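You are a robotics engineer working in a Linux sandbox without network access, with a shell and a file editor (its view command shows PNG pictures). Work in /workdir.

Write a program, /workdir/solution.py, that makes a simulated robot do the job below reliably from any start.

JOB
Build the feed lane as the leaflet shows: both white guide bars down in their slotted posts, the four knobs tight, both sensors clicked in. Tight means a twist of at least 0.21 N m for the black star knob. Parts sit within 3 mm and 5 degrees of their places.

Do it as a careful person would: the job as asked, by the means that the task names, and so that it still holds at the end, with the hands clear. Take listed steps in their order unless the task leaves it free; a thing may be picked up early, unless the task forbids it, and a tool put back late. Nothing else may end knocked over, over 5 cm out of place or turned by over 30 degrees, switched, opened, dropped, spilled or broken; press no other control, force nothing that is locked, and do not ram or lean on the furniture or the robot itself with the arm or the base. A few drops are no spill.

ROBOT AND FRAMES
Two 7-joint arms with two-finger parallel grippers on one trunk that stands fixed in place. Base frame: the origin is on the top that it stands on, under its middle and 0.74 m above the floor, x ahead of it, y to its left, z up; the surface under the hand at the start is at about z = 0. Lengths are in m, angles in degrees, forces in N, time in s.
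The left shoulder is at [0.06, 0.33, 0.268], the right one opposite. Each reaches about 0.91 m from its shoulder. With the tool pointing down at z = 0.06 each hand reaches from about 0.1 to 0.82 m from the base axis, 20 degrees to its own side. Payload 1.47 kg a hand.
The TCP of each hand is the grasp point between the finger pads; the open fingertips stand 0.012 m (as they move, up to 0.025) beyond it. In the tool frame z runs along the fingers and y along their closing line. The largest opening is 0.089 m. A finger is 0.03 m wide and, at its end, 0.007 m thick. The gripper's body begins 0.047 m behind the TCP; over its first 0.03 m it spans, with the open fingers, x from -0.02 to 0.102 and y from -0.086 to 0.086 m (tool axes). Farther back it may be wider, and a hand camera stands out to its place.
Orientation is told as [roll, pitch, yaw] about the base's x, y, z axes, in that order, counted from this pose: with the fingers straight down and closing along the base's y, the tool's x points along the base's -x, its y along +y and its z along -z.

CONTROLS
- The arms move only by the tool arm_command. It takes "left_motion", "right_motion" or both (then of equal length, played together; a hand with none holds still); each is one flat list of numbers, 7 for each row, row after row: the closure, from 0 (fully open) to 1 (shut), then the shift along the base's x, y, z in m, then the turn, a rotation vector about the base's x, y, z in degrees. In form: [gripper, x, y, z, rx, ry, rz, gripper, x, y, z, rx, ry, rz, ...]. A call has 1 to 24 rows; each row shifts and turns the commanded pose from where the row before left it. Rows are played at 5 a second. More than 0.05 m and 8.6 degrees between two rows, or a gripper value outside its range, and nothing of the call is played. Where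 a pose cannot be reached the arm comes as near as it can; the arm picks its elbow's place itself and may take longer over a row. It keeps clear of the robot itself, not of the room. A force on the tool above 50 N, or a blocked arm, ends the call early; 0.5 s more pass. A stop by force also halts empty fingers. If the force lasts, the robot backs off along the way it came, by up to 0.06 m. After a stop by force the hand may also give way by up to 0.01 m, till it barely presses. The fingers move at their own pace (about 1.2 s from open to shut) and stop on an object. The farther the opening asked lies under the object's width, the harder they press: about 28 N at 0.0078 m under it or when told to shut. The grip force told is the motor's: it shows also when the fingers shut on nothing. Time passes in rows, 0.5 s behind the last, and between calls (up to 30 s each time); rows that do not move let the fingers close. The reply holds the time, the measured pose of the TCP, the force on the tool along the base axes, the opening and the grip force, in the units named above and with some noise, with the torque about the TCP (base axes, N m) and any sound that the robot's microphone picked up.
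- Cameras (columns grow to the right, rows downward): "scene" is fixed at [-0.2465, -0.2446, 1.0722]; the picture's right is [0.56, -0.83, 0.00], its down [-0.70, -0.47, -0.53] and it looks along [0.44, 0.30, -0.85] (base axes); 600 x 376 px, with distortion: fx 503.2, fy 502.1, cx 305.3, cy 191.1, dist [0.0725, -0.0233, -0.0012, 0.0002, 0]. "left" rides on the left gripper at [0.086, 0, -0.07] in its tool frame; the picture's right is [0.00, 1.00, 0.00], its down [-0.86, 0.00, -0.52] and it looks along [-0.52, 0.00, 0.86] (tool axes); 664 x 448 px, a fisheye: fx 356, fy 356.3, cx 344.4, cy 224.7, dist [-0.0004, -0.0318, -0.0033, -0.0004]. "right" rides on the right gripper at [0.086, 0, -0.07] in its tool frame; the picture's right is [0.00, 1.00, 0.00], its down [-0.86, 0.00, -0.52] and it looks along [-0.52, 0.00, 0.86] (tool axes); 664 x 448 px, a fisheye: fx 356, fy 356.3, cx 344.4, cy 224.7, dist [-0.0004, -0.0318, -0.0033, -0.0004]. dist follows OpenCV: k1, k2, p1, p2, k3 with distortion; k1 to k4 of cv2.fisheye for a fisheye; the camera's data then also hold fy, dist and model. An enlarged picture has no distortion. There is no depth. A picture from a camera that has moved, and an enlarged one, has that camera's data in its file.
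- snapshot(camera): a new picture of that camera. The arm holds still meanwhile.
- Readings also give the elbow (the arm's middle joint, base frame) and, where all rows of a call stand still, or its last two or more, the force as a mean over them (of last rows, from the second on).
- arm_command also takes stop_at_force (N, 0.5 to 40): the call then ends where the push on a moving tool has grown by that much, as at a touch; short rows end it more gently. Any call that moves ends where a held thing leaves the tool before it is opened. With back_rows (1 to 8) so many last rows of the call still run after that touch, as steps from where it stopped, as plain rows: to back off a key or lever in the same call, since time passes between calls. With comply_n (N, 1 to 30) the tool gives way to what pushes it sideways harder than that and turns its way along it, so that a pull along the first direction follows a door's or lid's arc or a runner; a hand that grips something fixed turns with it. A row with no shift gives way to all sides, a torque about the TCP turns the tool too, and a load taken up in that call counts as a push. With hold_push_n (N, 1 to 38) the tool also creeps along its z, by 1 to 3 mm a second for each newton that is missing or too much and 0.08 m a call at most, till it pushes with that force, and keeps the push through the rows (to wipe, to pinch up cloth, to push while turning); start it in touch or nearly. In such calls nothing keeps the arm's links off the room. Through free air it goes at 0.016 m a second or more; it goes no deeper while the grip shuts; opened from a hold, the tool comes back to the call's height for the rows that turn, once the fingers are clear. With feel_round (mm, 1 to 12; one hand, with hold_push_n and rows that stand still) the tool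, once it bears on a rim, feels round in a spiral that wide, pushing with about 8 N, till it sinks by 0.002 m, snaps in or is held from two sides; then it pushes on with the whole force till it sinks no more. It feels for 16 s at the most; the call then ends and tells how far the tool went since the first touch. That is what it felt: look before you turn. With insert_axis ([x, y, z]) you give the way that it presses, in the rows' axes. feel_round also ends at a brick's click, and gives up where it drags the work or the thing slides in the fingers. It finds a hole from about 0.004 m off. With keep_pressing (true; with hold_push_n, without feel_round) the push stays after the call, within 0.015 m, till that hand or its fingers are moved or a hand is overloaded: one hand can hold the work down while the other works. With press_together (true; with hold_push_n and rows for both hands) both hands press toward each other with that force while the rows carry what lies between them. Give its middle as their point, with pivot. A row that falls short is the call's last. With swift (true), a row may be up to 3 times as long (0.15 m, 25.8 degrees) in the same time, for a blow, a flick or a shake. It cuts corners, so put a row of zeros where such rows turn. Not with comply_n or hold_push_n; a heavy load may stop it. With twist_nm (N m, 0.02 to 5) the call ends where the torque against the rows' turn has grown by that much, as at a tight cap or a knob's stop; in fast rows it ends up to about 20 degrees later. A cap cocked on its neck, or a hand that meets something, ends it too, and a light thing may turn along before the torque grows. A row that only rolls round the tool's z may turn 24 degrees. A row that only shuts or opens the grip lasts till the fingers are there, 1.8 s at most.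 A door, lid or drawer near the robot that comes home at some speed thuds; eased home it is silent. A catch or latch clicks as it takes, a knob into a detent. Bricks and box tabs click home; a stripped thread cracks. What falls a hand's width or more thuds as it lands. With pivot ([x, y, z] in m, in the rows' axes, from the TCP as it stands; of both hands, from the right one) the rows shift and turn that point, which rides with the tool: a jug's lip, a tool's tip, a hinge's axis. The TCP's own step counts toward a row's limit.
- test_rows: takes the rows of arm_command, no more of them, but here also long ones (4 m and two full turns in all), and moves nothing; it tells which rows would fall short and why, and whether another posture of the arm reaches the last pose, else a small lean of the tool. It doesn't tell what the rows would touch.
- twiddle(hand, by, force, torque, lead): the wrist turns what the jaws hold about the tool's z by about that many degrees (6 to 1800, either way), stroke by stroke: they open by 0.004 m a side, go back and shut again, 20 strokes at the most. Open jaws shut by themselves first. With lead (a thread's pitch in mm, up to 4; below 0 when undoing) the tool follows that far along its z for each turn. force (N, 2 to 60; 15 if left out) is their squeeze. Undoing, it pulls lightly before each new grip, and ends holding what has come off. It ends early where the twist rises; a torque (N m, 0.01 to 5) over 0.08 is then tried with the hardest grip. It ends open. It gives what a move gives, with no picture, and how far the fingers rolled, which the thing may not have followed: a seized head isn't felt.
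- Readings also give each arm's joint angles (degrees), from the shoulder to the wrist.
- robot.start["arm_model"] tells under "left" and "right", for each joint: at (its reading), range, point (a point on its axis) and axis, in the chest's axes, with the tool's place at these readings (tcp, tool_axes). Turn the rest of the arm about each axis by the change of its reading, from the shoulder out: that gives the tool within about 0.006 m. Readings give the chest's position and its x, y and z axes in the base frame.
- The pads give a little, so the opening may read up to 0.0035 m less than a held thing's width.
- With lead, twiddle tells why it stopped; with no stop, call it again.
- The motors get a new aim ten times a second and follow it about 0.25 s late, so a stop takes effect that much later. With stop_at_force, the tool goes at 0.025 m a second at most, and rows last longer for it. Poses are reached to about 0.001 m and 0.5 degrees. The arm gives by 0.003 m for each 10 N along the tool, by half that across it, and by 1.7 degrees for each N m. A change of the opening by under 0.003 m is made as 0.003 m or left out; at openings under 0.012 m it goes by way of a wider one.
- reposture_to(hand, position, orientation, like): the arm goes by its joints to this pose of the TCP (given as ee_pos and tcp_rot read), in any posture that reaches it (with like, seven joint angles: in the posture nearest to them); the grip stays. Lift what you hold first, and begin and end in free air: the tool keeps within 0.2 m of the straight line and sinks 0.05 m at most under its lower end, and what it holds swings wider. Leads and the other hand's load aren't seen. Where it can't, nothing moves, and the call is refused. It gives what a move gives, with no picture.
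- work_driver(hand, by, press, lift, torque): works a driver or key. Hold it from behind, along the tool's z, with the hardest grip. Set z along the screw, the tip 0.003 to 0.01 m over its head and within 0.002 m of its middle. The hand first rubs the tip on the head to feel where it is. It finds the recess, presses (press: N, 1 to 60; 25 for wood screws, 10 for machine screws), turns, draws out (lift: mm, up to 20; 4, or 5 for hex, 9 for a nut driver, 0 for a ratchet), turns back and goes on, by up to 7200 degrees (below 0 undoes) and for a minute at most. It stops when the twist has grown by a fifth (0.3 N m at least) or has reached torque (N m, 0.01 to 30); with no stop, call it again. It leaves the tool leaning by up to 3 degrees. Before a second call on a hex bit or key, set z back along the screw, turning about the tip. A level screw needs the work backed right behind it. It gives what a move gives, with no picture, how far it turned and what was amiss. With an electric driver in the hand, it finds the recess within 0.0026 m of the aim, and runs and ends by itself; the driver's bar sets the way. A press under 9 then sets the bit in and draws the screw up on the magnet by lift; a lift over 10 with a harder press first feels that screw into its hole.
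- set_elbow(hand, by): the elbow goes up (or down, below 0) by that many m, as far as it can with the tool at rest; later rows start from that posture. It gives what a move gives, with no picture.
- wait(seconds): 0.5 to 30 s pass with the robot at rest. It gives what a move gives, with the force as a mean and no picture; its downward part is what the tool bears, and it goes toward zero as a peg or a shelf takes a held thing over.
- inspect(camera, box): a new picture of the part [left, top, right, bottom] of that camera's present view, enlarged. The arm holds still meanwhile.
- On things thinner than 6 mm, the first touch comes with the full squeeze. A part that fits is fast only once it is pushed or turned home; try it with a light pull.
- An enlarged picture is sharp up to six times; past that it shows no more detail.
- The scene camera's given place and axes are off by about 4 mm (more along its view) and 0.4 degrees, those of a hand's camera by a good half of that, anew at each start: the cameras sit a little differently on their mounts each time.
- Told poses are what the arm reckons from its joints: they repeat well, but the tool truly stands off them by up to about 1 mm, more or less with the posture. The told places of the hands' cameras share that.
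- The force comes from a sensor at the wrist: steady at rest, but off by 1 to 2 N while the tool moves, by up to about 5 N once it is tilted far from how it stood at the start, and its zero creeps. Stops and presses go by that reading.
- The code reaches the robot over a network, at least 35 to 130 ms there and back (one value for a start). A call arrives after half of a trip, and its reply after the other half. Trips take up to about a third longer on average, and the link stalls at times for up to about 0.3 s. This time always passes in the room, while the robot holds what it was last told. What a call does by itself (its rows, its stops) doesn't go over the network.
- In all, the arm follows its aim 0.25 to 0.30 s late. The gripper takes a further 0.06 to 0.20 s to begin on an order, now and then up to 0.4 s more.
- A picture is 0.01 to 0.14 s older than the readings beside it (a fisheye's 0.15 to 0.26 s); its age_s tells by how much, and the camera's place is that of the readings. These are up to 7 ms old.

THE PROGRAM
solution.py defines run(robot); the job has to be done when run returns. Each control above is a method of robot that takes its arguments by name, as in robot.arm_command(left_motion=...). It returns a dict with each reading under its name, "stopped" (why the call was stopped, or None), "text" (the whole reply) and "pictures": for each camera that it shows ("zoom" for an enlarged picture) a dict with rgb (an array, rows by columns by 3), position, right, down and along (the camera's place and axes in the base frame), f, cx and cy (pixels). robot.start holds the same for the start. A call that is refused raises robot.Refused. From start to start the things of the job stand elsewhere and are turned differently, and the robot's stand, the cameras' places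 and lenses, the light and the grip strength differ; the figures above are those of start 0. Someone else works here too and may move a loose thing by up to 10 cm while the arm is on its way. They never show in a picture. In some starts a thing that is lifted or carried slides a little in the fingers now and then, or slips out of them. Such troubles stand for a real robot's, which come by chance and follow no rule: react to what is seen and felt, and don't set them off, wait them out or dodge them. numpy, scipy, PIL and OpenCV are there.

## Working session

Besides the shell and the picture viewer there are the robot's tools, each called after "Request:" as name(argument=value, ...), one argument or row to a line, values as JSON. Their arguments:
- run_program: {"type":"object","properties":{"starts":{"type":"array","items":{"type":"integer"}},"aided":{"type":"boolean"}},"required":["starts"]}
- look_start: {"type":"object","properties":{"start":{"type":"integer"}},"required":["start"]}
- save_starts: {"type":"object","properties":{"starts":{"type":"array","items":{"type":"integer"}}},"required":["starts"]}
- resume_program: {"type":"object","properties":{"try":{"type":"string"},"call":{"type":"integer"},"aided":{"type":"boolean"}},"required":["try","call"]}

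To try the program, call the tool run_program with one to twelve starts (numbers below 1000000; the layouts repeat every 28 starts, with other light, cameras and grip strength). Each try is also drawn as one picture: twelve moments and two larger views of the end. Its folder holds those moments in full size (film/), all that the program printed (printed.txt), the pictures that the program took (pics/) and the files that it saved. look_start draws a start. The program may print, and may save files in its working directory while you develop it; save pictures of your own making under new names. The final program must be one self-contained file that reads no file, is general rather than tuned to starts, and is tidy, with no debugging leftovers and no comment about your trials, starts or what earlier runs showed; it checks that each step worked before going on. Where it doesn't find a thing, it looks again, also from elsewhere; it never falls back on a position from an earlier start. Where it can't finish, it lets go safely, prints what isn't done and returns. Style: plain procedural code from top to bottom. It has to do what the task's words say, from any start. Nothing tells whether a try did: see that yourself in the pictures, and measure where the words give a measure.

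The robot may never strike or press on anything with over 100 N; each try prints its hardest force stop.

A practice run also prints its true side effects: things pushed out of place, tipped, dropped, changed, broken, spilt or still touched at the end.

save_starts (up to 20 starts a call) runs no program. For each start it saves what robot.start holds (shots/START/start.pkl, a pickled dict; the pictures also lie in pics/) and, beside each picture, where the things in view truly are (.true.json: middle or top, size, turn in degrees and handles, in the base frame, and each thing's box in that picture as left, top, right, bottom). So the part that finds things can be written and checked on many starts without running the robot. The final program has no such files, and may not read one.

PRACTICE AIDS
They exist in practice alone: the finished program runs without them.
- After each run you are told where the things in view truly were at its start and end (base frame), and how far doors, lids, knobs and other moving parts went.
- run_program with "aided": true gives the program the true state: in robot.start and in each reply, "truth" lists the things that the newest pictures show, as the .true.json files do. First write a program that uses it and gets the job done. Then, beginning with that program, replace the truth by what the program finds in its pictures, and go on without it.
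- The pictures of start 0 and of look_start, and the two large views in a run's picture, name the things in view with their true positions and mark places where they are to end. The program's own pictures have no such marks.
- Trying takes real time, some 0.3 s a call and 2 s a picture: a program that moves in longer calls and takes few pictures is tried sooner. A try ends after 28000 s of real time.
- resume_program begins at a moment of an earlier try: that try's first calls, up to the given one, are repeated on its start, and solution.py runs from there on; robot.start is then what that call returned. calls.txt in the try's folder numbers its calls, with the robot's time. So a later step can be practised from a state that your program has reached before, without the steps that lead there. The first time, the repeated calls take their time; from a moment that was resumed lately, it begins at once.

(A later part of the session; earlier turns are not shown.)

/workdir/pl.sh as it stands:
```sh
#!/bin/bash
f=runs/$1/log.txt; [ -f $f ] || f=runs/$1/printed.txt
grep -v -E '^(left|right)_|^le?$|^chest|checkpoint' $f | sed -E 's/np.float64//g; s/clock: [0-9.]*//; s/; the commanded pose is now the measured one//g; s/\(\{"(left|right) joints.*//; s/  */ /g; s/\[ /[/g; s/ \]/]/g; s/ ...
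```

```bash
cd /workdir; for r in 7 12 1 5; do ./pl.sh 015_start$r | awk '/\] (plan|relay) /{k=$4} /sank|felt| at /{printf "%s %s | ", k, substr($0,index($0,"]")+2,28)} /\] seat /{print ""}' ; done | cut -c1-210 | grep -v sensor
```

```text
strip sank 3.37 [.3 -.1 -1.] | strip felt : held  | strip at [.371 -1.073 -1.228] | 
strip sank -1.171 [.1 -.2 .1] | 
block sank 3.76 [.2 -.2 -.8] | block felt  | block at [-3.77 -.59 1.16] | block sank .614 [.4 -.4 .1] | 
post sank .015 [0 -.3 -2.3] | 
post sank 116.45 [0 -.3 -2.3] | post felt  | post at [-.27 .21 36.25] | post felt  | post at [.63 1.61 -1.05] | 
post sank 3.13 [-.3 -.9 -3.2] | post felt  | post at [.038 -.91 -1.071] | post sank 11.68 [.5 -.8 -2.9] | post felt : held  | post at [.427 -1.359 -.621] | 
post sank 19.37 [.3 -.8 -2.4] | post felt  | post at [1.489 -.796 -.931] | 
bar sank -.544 [.5 -.1 -6.6] [.1 | 
bar sank -1.109 [.2 -1 -1.3] [-. | 
bridge sank -.369 [.5 -.1 -1.8] | 
bridge sank -.553 [-.2 .5 -1.8] | 
knob sank 8.89 [.6 -.6 .6] | knob twiddle the twist at the wri | 
knob sank 16.1 [-1.1 0 .] | knob felt : held  | knob at [.54 -.03 8.4] | knob twiddle the twist at the wri | 
knob sank 7.89 [.1 .2 -.1] | knob twiddle the twist at the wri | 
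knob sank 19.62 [-.4 .4 1.] | knob felt held  | knob at [-3.26 .1 10.82] | knob felt held  | knob at [-3.66 -.1 10.52] | knob twiddle the twist at the wri | 
strip sank -.554 [-.2 -.3 .8] | 
strip sank -4.36 [-.3 -.6 -.6] | 
block sank 3.5 [0 -.2 -.6] | block felt  | block at [-1.59 -2.33 .4] | block sank .705 [-.5 -.6 1.1] | 
post sank .073 [.1 -.5 -2.2] | 
post sank 117.01 [-.2 -.3 -2.] | post felt  | post at [-.72 -1.31 37.21] | post felt  | post at [-.12 -2.21 -.39] | 
post sank 131.75 [-1 0 -2.1] | post felt  | post at [-1.12 .51 51.65] | post felt held  | post at [-1.021 .912 -.652] | 
post sank 4.96 [0 -.4 -2.3] | post felt : held  | post at [.038 -1.002 -.243] | 
bar sank -.35 [-.4 .1 -5.4] [.17 | 
bar sank .104 [-1.1 0 -4.9] [-.1 | 
bridge sank -1.077 [-.4 -.3 -.2] | 
bridge sank -.09 [-.6 -.4 -1.4] | 
knob sank 7.65 [0 -.4 1.] | knob twiddle the twist at the wri | 
knob sank 9.78 [4.4 -1.2 .7] | knob twiddle the twist at the wri | 
knob sank 7.99 [-.9 .6 .7] | knob twiddle the twist at the wri | 
knob sank 15.57 [-1.1 -.2 .6] | knob felt held  | knob at [-.58 .23 8.17] | knob twiddle the twist at the wri | 
strip sank -2.42 [-.4 -.4 .1] | 
strip sank -1.398 [0 -.2 .] | 
block sank .487 [.1 -1.6 .5] | 
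post sank 4.7 [-.3 -1.1 -3.2] | post felt : held  | post at [-.52 -.202 -.495] | 
post sank 116.95 [-.4 -1.5 -2.5] | post felt  | post at [.92 .42 37.15] | post felt : held  | post at [.224 -.18 -.05] | 
post sank 116.16 [-.3 -1.1 -2.9] | post felt  | post at [-1.01 -.66 36.16] | post felt : held  | post at [-1.11 -1.36 3.86] | post felt : held  | post at [-.31 -1.06 3.96] | post sank 131.66 [-.4 -1.3 -3.1] | p
post sank 117.65 [1.1 .3 -1.8] | post felt  | post at [.69 -.32 38.15] | post felt  | post at [-.015 .78 .247] | 
bar sank -.588 [-.9 -2.3 -4.2] [ | 
bar sank -.628 [.3 -1.1 -5.3] [- | 
bridge sank 12.63 [0 -1.5 -1.3] | bridge felt : held  | bridge at [-.168 -.128 -.169] | 
bridge sank 11.56 [1.2 .4 -1.] | bridge felt held  | bridge at [-1.81 -.39 -.94] | 
knob sank 7.87 [-.1 -1.9 .3] | knob twiddle the twist at the wri | 
knob sank 8.31 [-.4 -1.4 .6] | knob sank 19.68 [.1 -1.7 -.1] | knob felt : held  | knob at [-3.55 -.27 10.78] | knob felt : held  | knob at [-3.55 -.07 10.38] | knob twiddle the twist at the wri | 
strip sank -.15 [-.7 -.4 .4] | 
strip sank .084 [-.6 -.6 .3] | 
block sank .11 [-.1 -.3 .5] | 
post sank 116.23 [-.6 -.1 -2.1] | post felt  | post at [.06 .24 36.13] | post felt  | post at [.76 -.358 -1.271] | 
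post sank 5.1 [-.3 .5 -1.2] | post felt held  | post at [-.56 .71 5.] | post sank .675 [-.3 .9 -1.8] | 
post sank 117.02 [.3 0 -2.] | post felt  | post at [1.4 -.17 37.02] | post felt held  | post at [.602 -.068 .121] | 
post sank -.65 [-.1 .2 -2.3] | 
bar sank 91.07 [-1.3 1.6 -6.5] [ | bar sank .672 [-1.1 1.5 -5.3] [- | 
bar sank 93.14 [-1.3 -1.3 -6.5]  | bar sank 90.34 [-1.2 -2.3 -5.6]  | bar sank 88.04 [-1.4 -3.9 -4.8]  | bar sank 86.24 [.1 -.6 -6.3] [.0 | bar sank 34.24 [-.1 -1 -7.4] [0  | bar sank .141 [0 .2 -5.1] [.08 0 | 
bridge sank -.188 [-1.4 -.1 -1.6] | 
bridge sank 26.71 [-.2 .3 -1.6] | bridge felt held  | bridge at [-.477 .9 -1.391] | 
knob sank 17.2 [-1.8 -.1 .3] | knob felt : held  | knob at [-1.33 .02 9.1] | knob twiddle the twist at the wri | 
```

```bash
cd /workdir; grep -E "^\[663 " runs/015_start7/printed.txt | head -1 | cut -c1-600; ./pl.sh 015_start7 | awk '/^\[668 /{p=1} p' | cut -c1-150 | head -48;  ./pl.sh 015_start12 | awk '/^\[741 /{p=1} p' | cut -c1-150 | head -14; python3 kv.py 015_start7 $(ls runs/015_start7 | grep locate | sed 's/k_0*//; s/_loc.*//' | awk '$1>692 && $1<760' | head -9)
```

```text
[663 1714s]   felt  ({"right joints allow a turn about the tool's z of": [20.0, -360.0], 'the right tool went since the first touch': [0.0009, 0.0031, -0.002], 'head pan, tilt': [-21.7, 60.2]}, "right joints allow a turn about the tool's z of: [20.0, -360.0] | the right tool went since the first touch: [0.0009, 0.0031, -0.002] | head pan, tilt: [-21.7, 60.2]")
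[668 1719s] seat sensor [.353 .492 .753] [-1.256 .057 -.] .593 [.044 .16 .567]
[668 1719s] relay sensor right [.04 -.443 .013] [.445 -.144 .013] 30.0
[672 1726s] locate sensor [.782 .577 -.108] [-1.369 -.569 .117] .668 [.706 .601] [.739 .316 .956]
[674 1729s] locate sensor [-.087 -.634 .436] [-.532 -.218 .155] .702 [.729 .662] [.425 .043 .261]
[678 1735s] grip .026 [-.067 .104 .355] [.01 .03 -.36]
[679 1736s] lifted .026 [.2 0 -1.2] [-.044 -.06 .001]
[683 1744s] in hand [2.77 -.33 -3.58] [.01 9.41 .02] [.488 .599] [.704 .523 .713]
[686 1746s] in hand [-.582 .344 .04] [0 .282 .001] [.548 .552] [.635 .546 .651]
[688 1750s] set down [-.09 .202 .449]
[691 1755s] plan sensor right [.445 -.144 .013] 0 35.0
[695 1761s] locate sensor [.14 -.204 -.05] [-.511 -.212 .013] .197 [.093 .331] [.925 .597 .961]
[695 1761s] new sensor [.441 -.135 .013] .992 .334
Trouble: the sensor is not where it was seen.
[701 1766s] sure [.442 -.135 .013] [-.401 .916 -.] 1.131 .434
[701 1766s] relay sensor right [.442 -.135 .013] [.445 -.144 .027] 30.0
[709 1780s] locate sensor [-.401 -.371 .065] [-3.12 -1.37 -.17] .475 [.478 .572] [.767 .385 .936]
[711 1782s] locate sensor [-.736 .14 1.131] [2.4 1.03 -.21] .513 [.417 .611] [.348 .045 .188]
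Trouble: the fingers met something on the way to the sensor.
Trouble: the arm fell short of its aim.
[722 1795s] new sensor [.442 -.134 .013] 1.138 .416
[726 1797s] sure [.442 -.135 .013] [-.4 .916 .] 1.145 .424
[726 1797s] relay sensor right [.442 -.135 .013] [.445 -.144 .027] 30.0
[734 1814s] locate sensor [.474 .586 .025] [-3.13 -1.37 -.47] .478 [.485 .549] [.677 .403 .926]
[736 1816s] locate sensor [-.607 .446 .802] [2.4 1.03 .13] .52 [.429 .613] [.351 .045 .189]
Trouble: the fingers met something on the way to the sensor.
Trouble: the arm fell short of its aim.
Trouble: the arm fell short of its aim.
[751 1833s] new sensor [.441 -.134 .013] 1.159 .456
[755 1835s] sure [.442 -.135 .013] [-.402 .916 -.] 1.164 .417
[755 1835s] relay sensor right [.442 -.135 .013] [.445 -.144 .027] 30.0
[760 1848s] locate sensor [-.354 -.248 .003] [-2.99 -1.31 -.56] .463 [.486 .538] [.742 .399 .932]
[762 1850s] locate sensor [-.544 .268 .565] [2.94 1.26 .17] .539 [.414 .651] [.354 .044 .193]
[766 1856s] grip .026 [-.068 .733 -.141] [.16 .23 .17]
[767 1857s] lifted .026 [.2 0 -.6] [.016 .035 .014]
[770 1863s] REFUSED right [-77.7 -5.4 84.4 99.1 -154.3 -63.9 74.7] [-60.63 45.63 68.53 111.58 -155.98 -50.47 74.17] [1 -19.8 -.8 104.8 -.2 95.2 -85.9]
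[778 1871s] in hand [-1.337 -.327 1.05] [.096 1.067 .166] [.519 .512] [.521 .569 .472]
[781 1873s] in hand [-.418 -.048 .585] [.122 -.206 .201] [.599 .599] [.626 .671 .62]
[783 1876s] set down [.435 -.165 -.162]
[786 1881s] plan sensor right [.445 -.144 .027] 0 .0
[791 1890s] locate sensor [-.052 -.425 -.264] [.178 .069 .] .372 [.375 .382] [.445 .268 .966]
[793 1892s] locate sensor [.846 .421 .303] [.856 -.076 -.001] .581 [.569 .657] [.166 .042 .374]
[797 1898s] grip .021 [-.129 -.3 -.112] [.13 .27 .26]
[798 1900s] lifted .021 [0 0 -.7] [.01 -.03 .01]
[806 1910s] in hand [-.145 .107 .426] [-.086 .399 .] [.391 .373] [.448 .425 .404]
[806 1910s] base [.948 -.194 -.919] [.04 -.019 .057] .573 [.11 .14 .326]
[808 1916s] sank 1.226 [0 .5 .9]
[809 1924s] felt : held 
[809 1924s] at [-.06 -.58 -2.57] False
[741 1763s] seat sensor [.49 -1.53 .06] [-2.08 -.07 .] .573 [.047 .178 .392]
[741 1763s] relay sensor right [.276 -.436 .013] [.445 -.066 .027] 30.0
[742 1763s] REFUSED right [-1.3 -25 .2 60 1.1 100 138.7] [.47 -35.48 -8.04 92.3 53.87 50.74 92.37] [43.1 -31 1.5 147.8 -.2 62.8 134.8] reposture_to wa
[744 1774s] STRAYED right [-.5 -31.1 -4.7 79 33 70.8 110.9] [.82 -37.57 -9.69 98.76 64.43 40.88 83.11] [107.9 -36.5 -20.5 46.7 114.8 -63.9 -33.5] .281
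[752 1782s] locate sensor [.682 .215 .075] [-.38 -4 .28] .472 [.477 .545] [.67 .383 .922]
Trouble: the arm fell short of its aim.
[757 1790s] relay sensor right [.275 -.436 .013] [.445 -.066 .013] .0
[761 1799s] locate sensor [.735 .685 -.025] [.124 1.107 -.37] .56 [.52 .615] [.53 .413 .978]
[763 1802s] locate sensor [-.427 -.328 .579] [.065 .77 .178] .601 [.664 .569] [.28 .044 .38]
[767 1808s] grip .026 [.517 -.188 .182] [.19 -.57 1.19]
[768 1809s] lifted .026 [.1 -.6 .4] [.02 -.002 .009]
[770 1812s] REFUSED right [61.8 -39.9 -58.9 135.4 145.4 -73.4 -152.] [47.19 -9.45 -49.42 136.91 90.48 -12.31 -126.22] [43 -31 1.5 147.8 -.2 62.8 134.8
[772 1815s] REFUSED right [65.6 -21.9 -48.9 134.9 110.4 -37.2 -121.7] [72.16 -4.89 -40.89 134.4 74.28 -2.24 -91.21] [43 -31 1.5 147.8 -.2 62.8 134.8] 
[778 1824s] in hand [-.084 -.415 .218] [-.001 -.312 -.014] [.564 .571] [.579 .57 .602]
[(448, 664, 3), (448, 664, 3), (664, 664, 3), (448, 664, 3), (664, 664, 3)]
```

View /workdir/pics/m1.png

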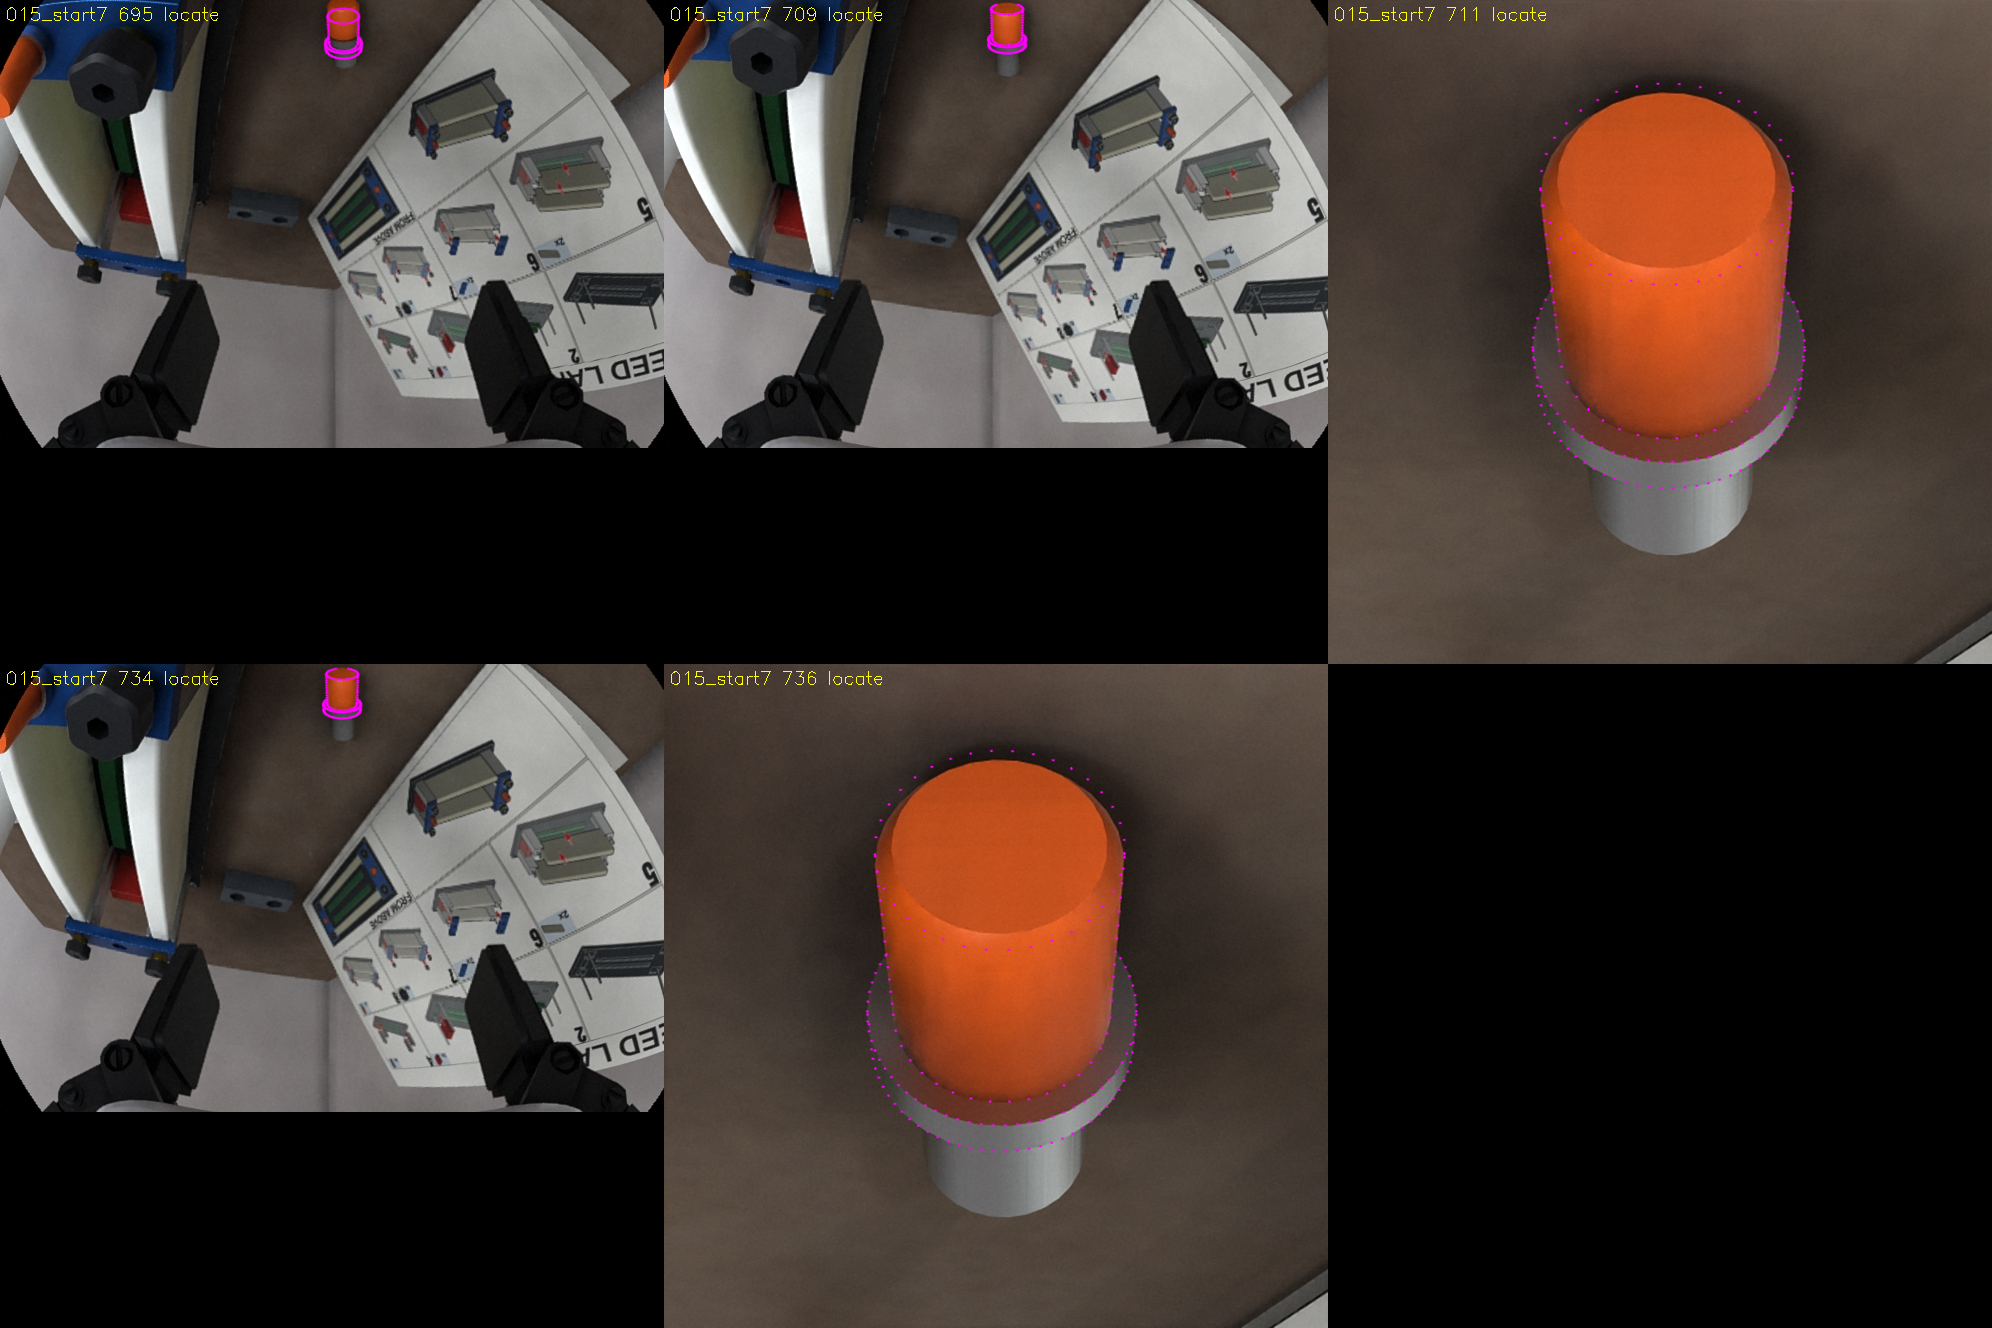

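```bash
cd /workdir; ./pl.sh 015_start5 | awk '/plan bar/{p=1} /plan bridge/{p=0} p' | cut -c1-150; grep -h "\] grip" runs/015*/printed.txt | awk '{print $4}' | sort | uniq -c;  grep -h -B1 -E "plan (bar)" -A5 runs/015*/printed.txt | grep lifted | cut -c1-100
```

```text
[335 547s] plan bar right [.37 -.41 .049] 0 .239
[340 562s] locate bar [1.371 -.29 .51] [.002 .034 -.177] .733 [.42 .846] [.31 .194 .618]
[342 564s] locate bar [.001 .156 .88] [-.004 -.009 -.01] .878 [.991 .917] [.1 .171 .298]
[346 571s] grip .022 [-.081 -.292 -.648] [-1.39 -.57 .72]
[347 572s] lifted .022 [-1.5 .1 -7.4] [-.01 0 -.01]
[355 586s] in hand [-0 -.018 1.006] [-.002 -.49 .136] [.694 .459] [1 .742 .753]
[357 589s] bar lever .04 [-.04 -.01 .] [-1.3 .4 -6.6]
[358 590s] sank 91.07 [-1.3 1.6 -6.5] [.11 -.01 .03]
[360 597s] sank .672 [-1.1 1.5 -5.3] [-.1 -.04 .03]
[365 601s] seat bar [-.15 -.26 3.06] [-.112 -.106 -.027] .748 [.634 .915 .574]
[365 601s] plan bar right [.378 .105 .049] 1 .006
[368 605s] locate bar [-2.09 -1.95 .22] [.005 .059 -.171] .719 [.371 .847] [.332 .195 .617]
[370 608s] locate bar [-.01 -.212 -.39] [.006 .092 -.008] .847 [.987 .906] [.1 .171 .301]
[374 614s] grip .022 [.323 -.062 -.115] [-1.23 .67 .98]
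[375 615s] lifted .022 [-1.2 .1 -7.2] [.03 .03 -.01]
[381 626s] in hand [-0 -.338 -.097] [-.02 .092 -.198] [.752 .752] [1 .83 .828]
[383 629s] bar lever .02 [.02 .01 -.01] [-1.2 .1 -6.8]
[384 630s] sank 93.14 [-1.3 -1.3 -6.5] [-.03 0 .]
[386 632s] sank 90.34 [-1.2 -2.3 -5.6] [.02 .03 .02]
[388 635s] sank 88.04 [-1.4 -3.9 -4.8] [.1 -.01 -.02]
[390 637s] sank 86.24 [.1 -.6 -6.3] [.04 -.06 -.01]
[392 641s] sank 34.24 [-.1 -1 -7.4] [0 0 .05]
[394 645s] sank .141 [0 .2 -5.1] [.08 0 .06]
[399 650s] seat bar [-.37 .41 2.68] [-.07 -.248 .01] .801 [.634 .915 .574]
      1 0.016
     14 0.018
      3 0.02
      2 0.021
     15 0.022
      4 0.026
      7 0.028
      2 0.03
      8 0.031
      6 0.032
     18 0.034
      8 0.044
[493 800s] lifted 0.022 [ 0.2 -1.3 -7.3] [-0.02  0.06  0.01]
[520 844s] lifted 0.022 [-0.1 -1.3 -7.2] [ 0.024 -0.027  0.   ]
[494 775s] lifted 0.022 [-0.1  0.  -7.2] [0.031 0.007 0.   ]
[520 814s] lifted 0.022 [-0.6 -0.4 -6.9] [-0.02   0.037 -0.01 ]
[347 572s] lifted 0.022 [-1.5  0.1 -7.4] [-0.01  0.   -0.01]
[375 615s] lifted 0.022 [-1.2  0.1 -7.2] [ 0.03  0.03 -0.01]
[421 699s] lifted 0.022 [ 0.2 -0.2 -7.2] [ 0.01 -0.    0.  ]
[454 749s] lifted 0.022 [ 0.4  0.  -7.5] [-0.015  0.033  0.004]
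```

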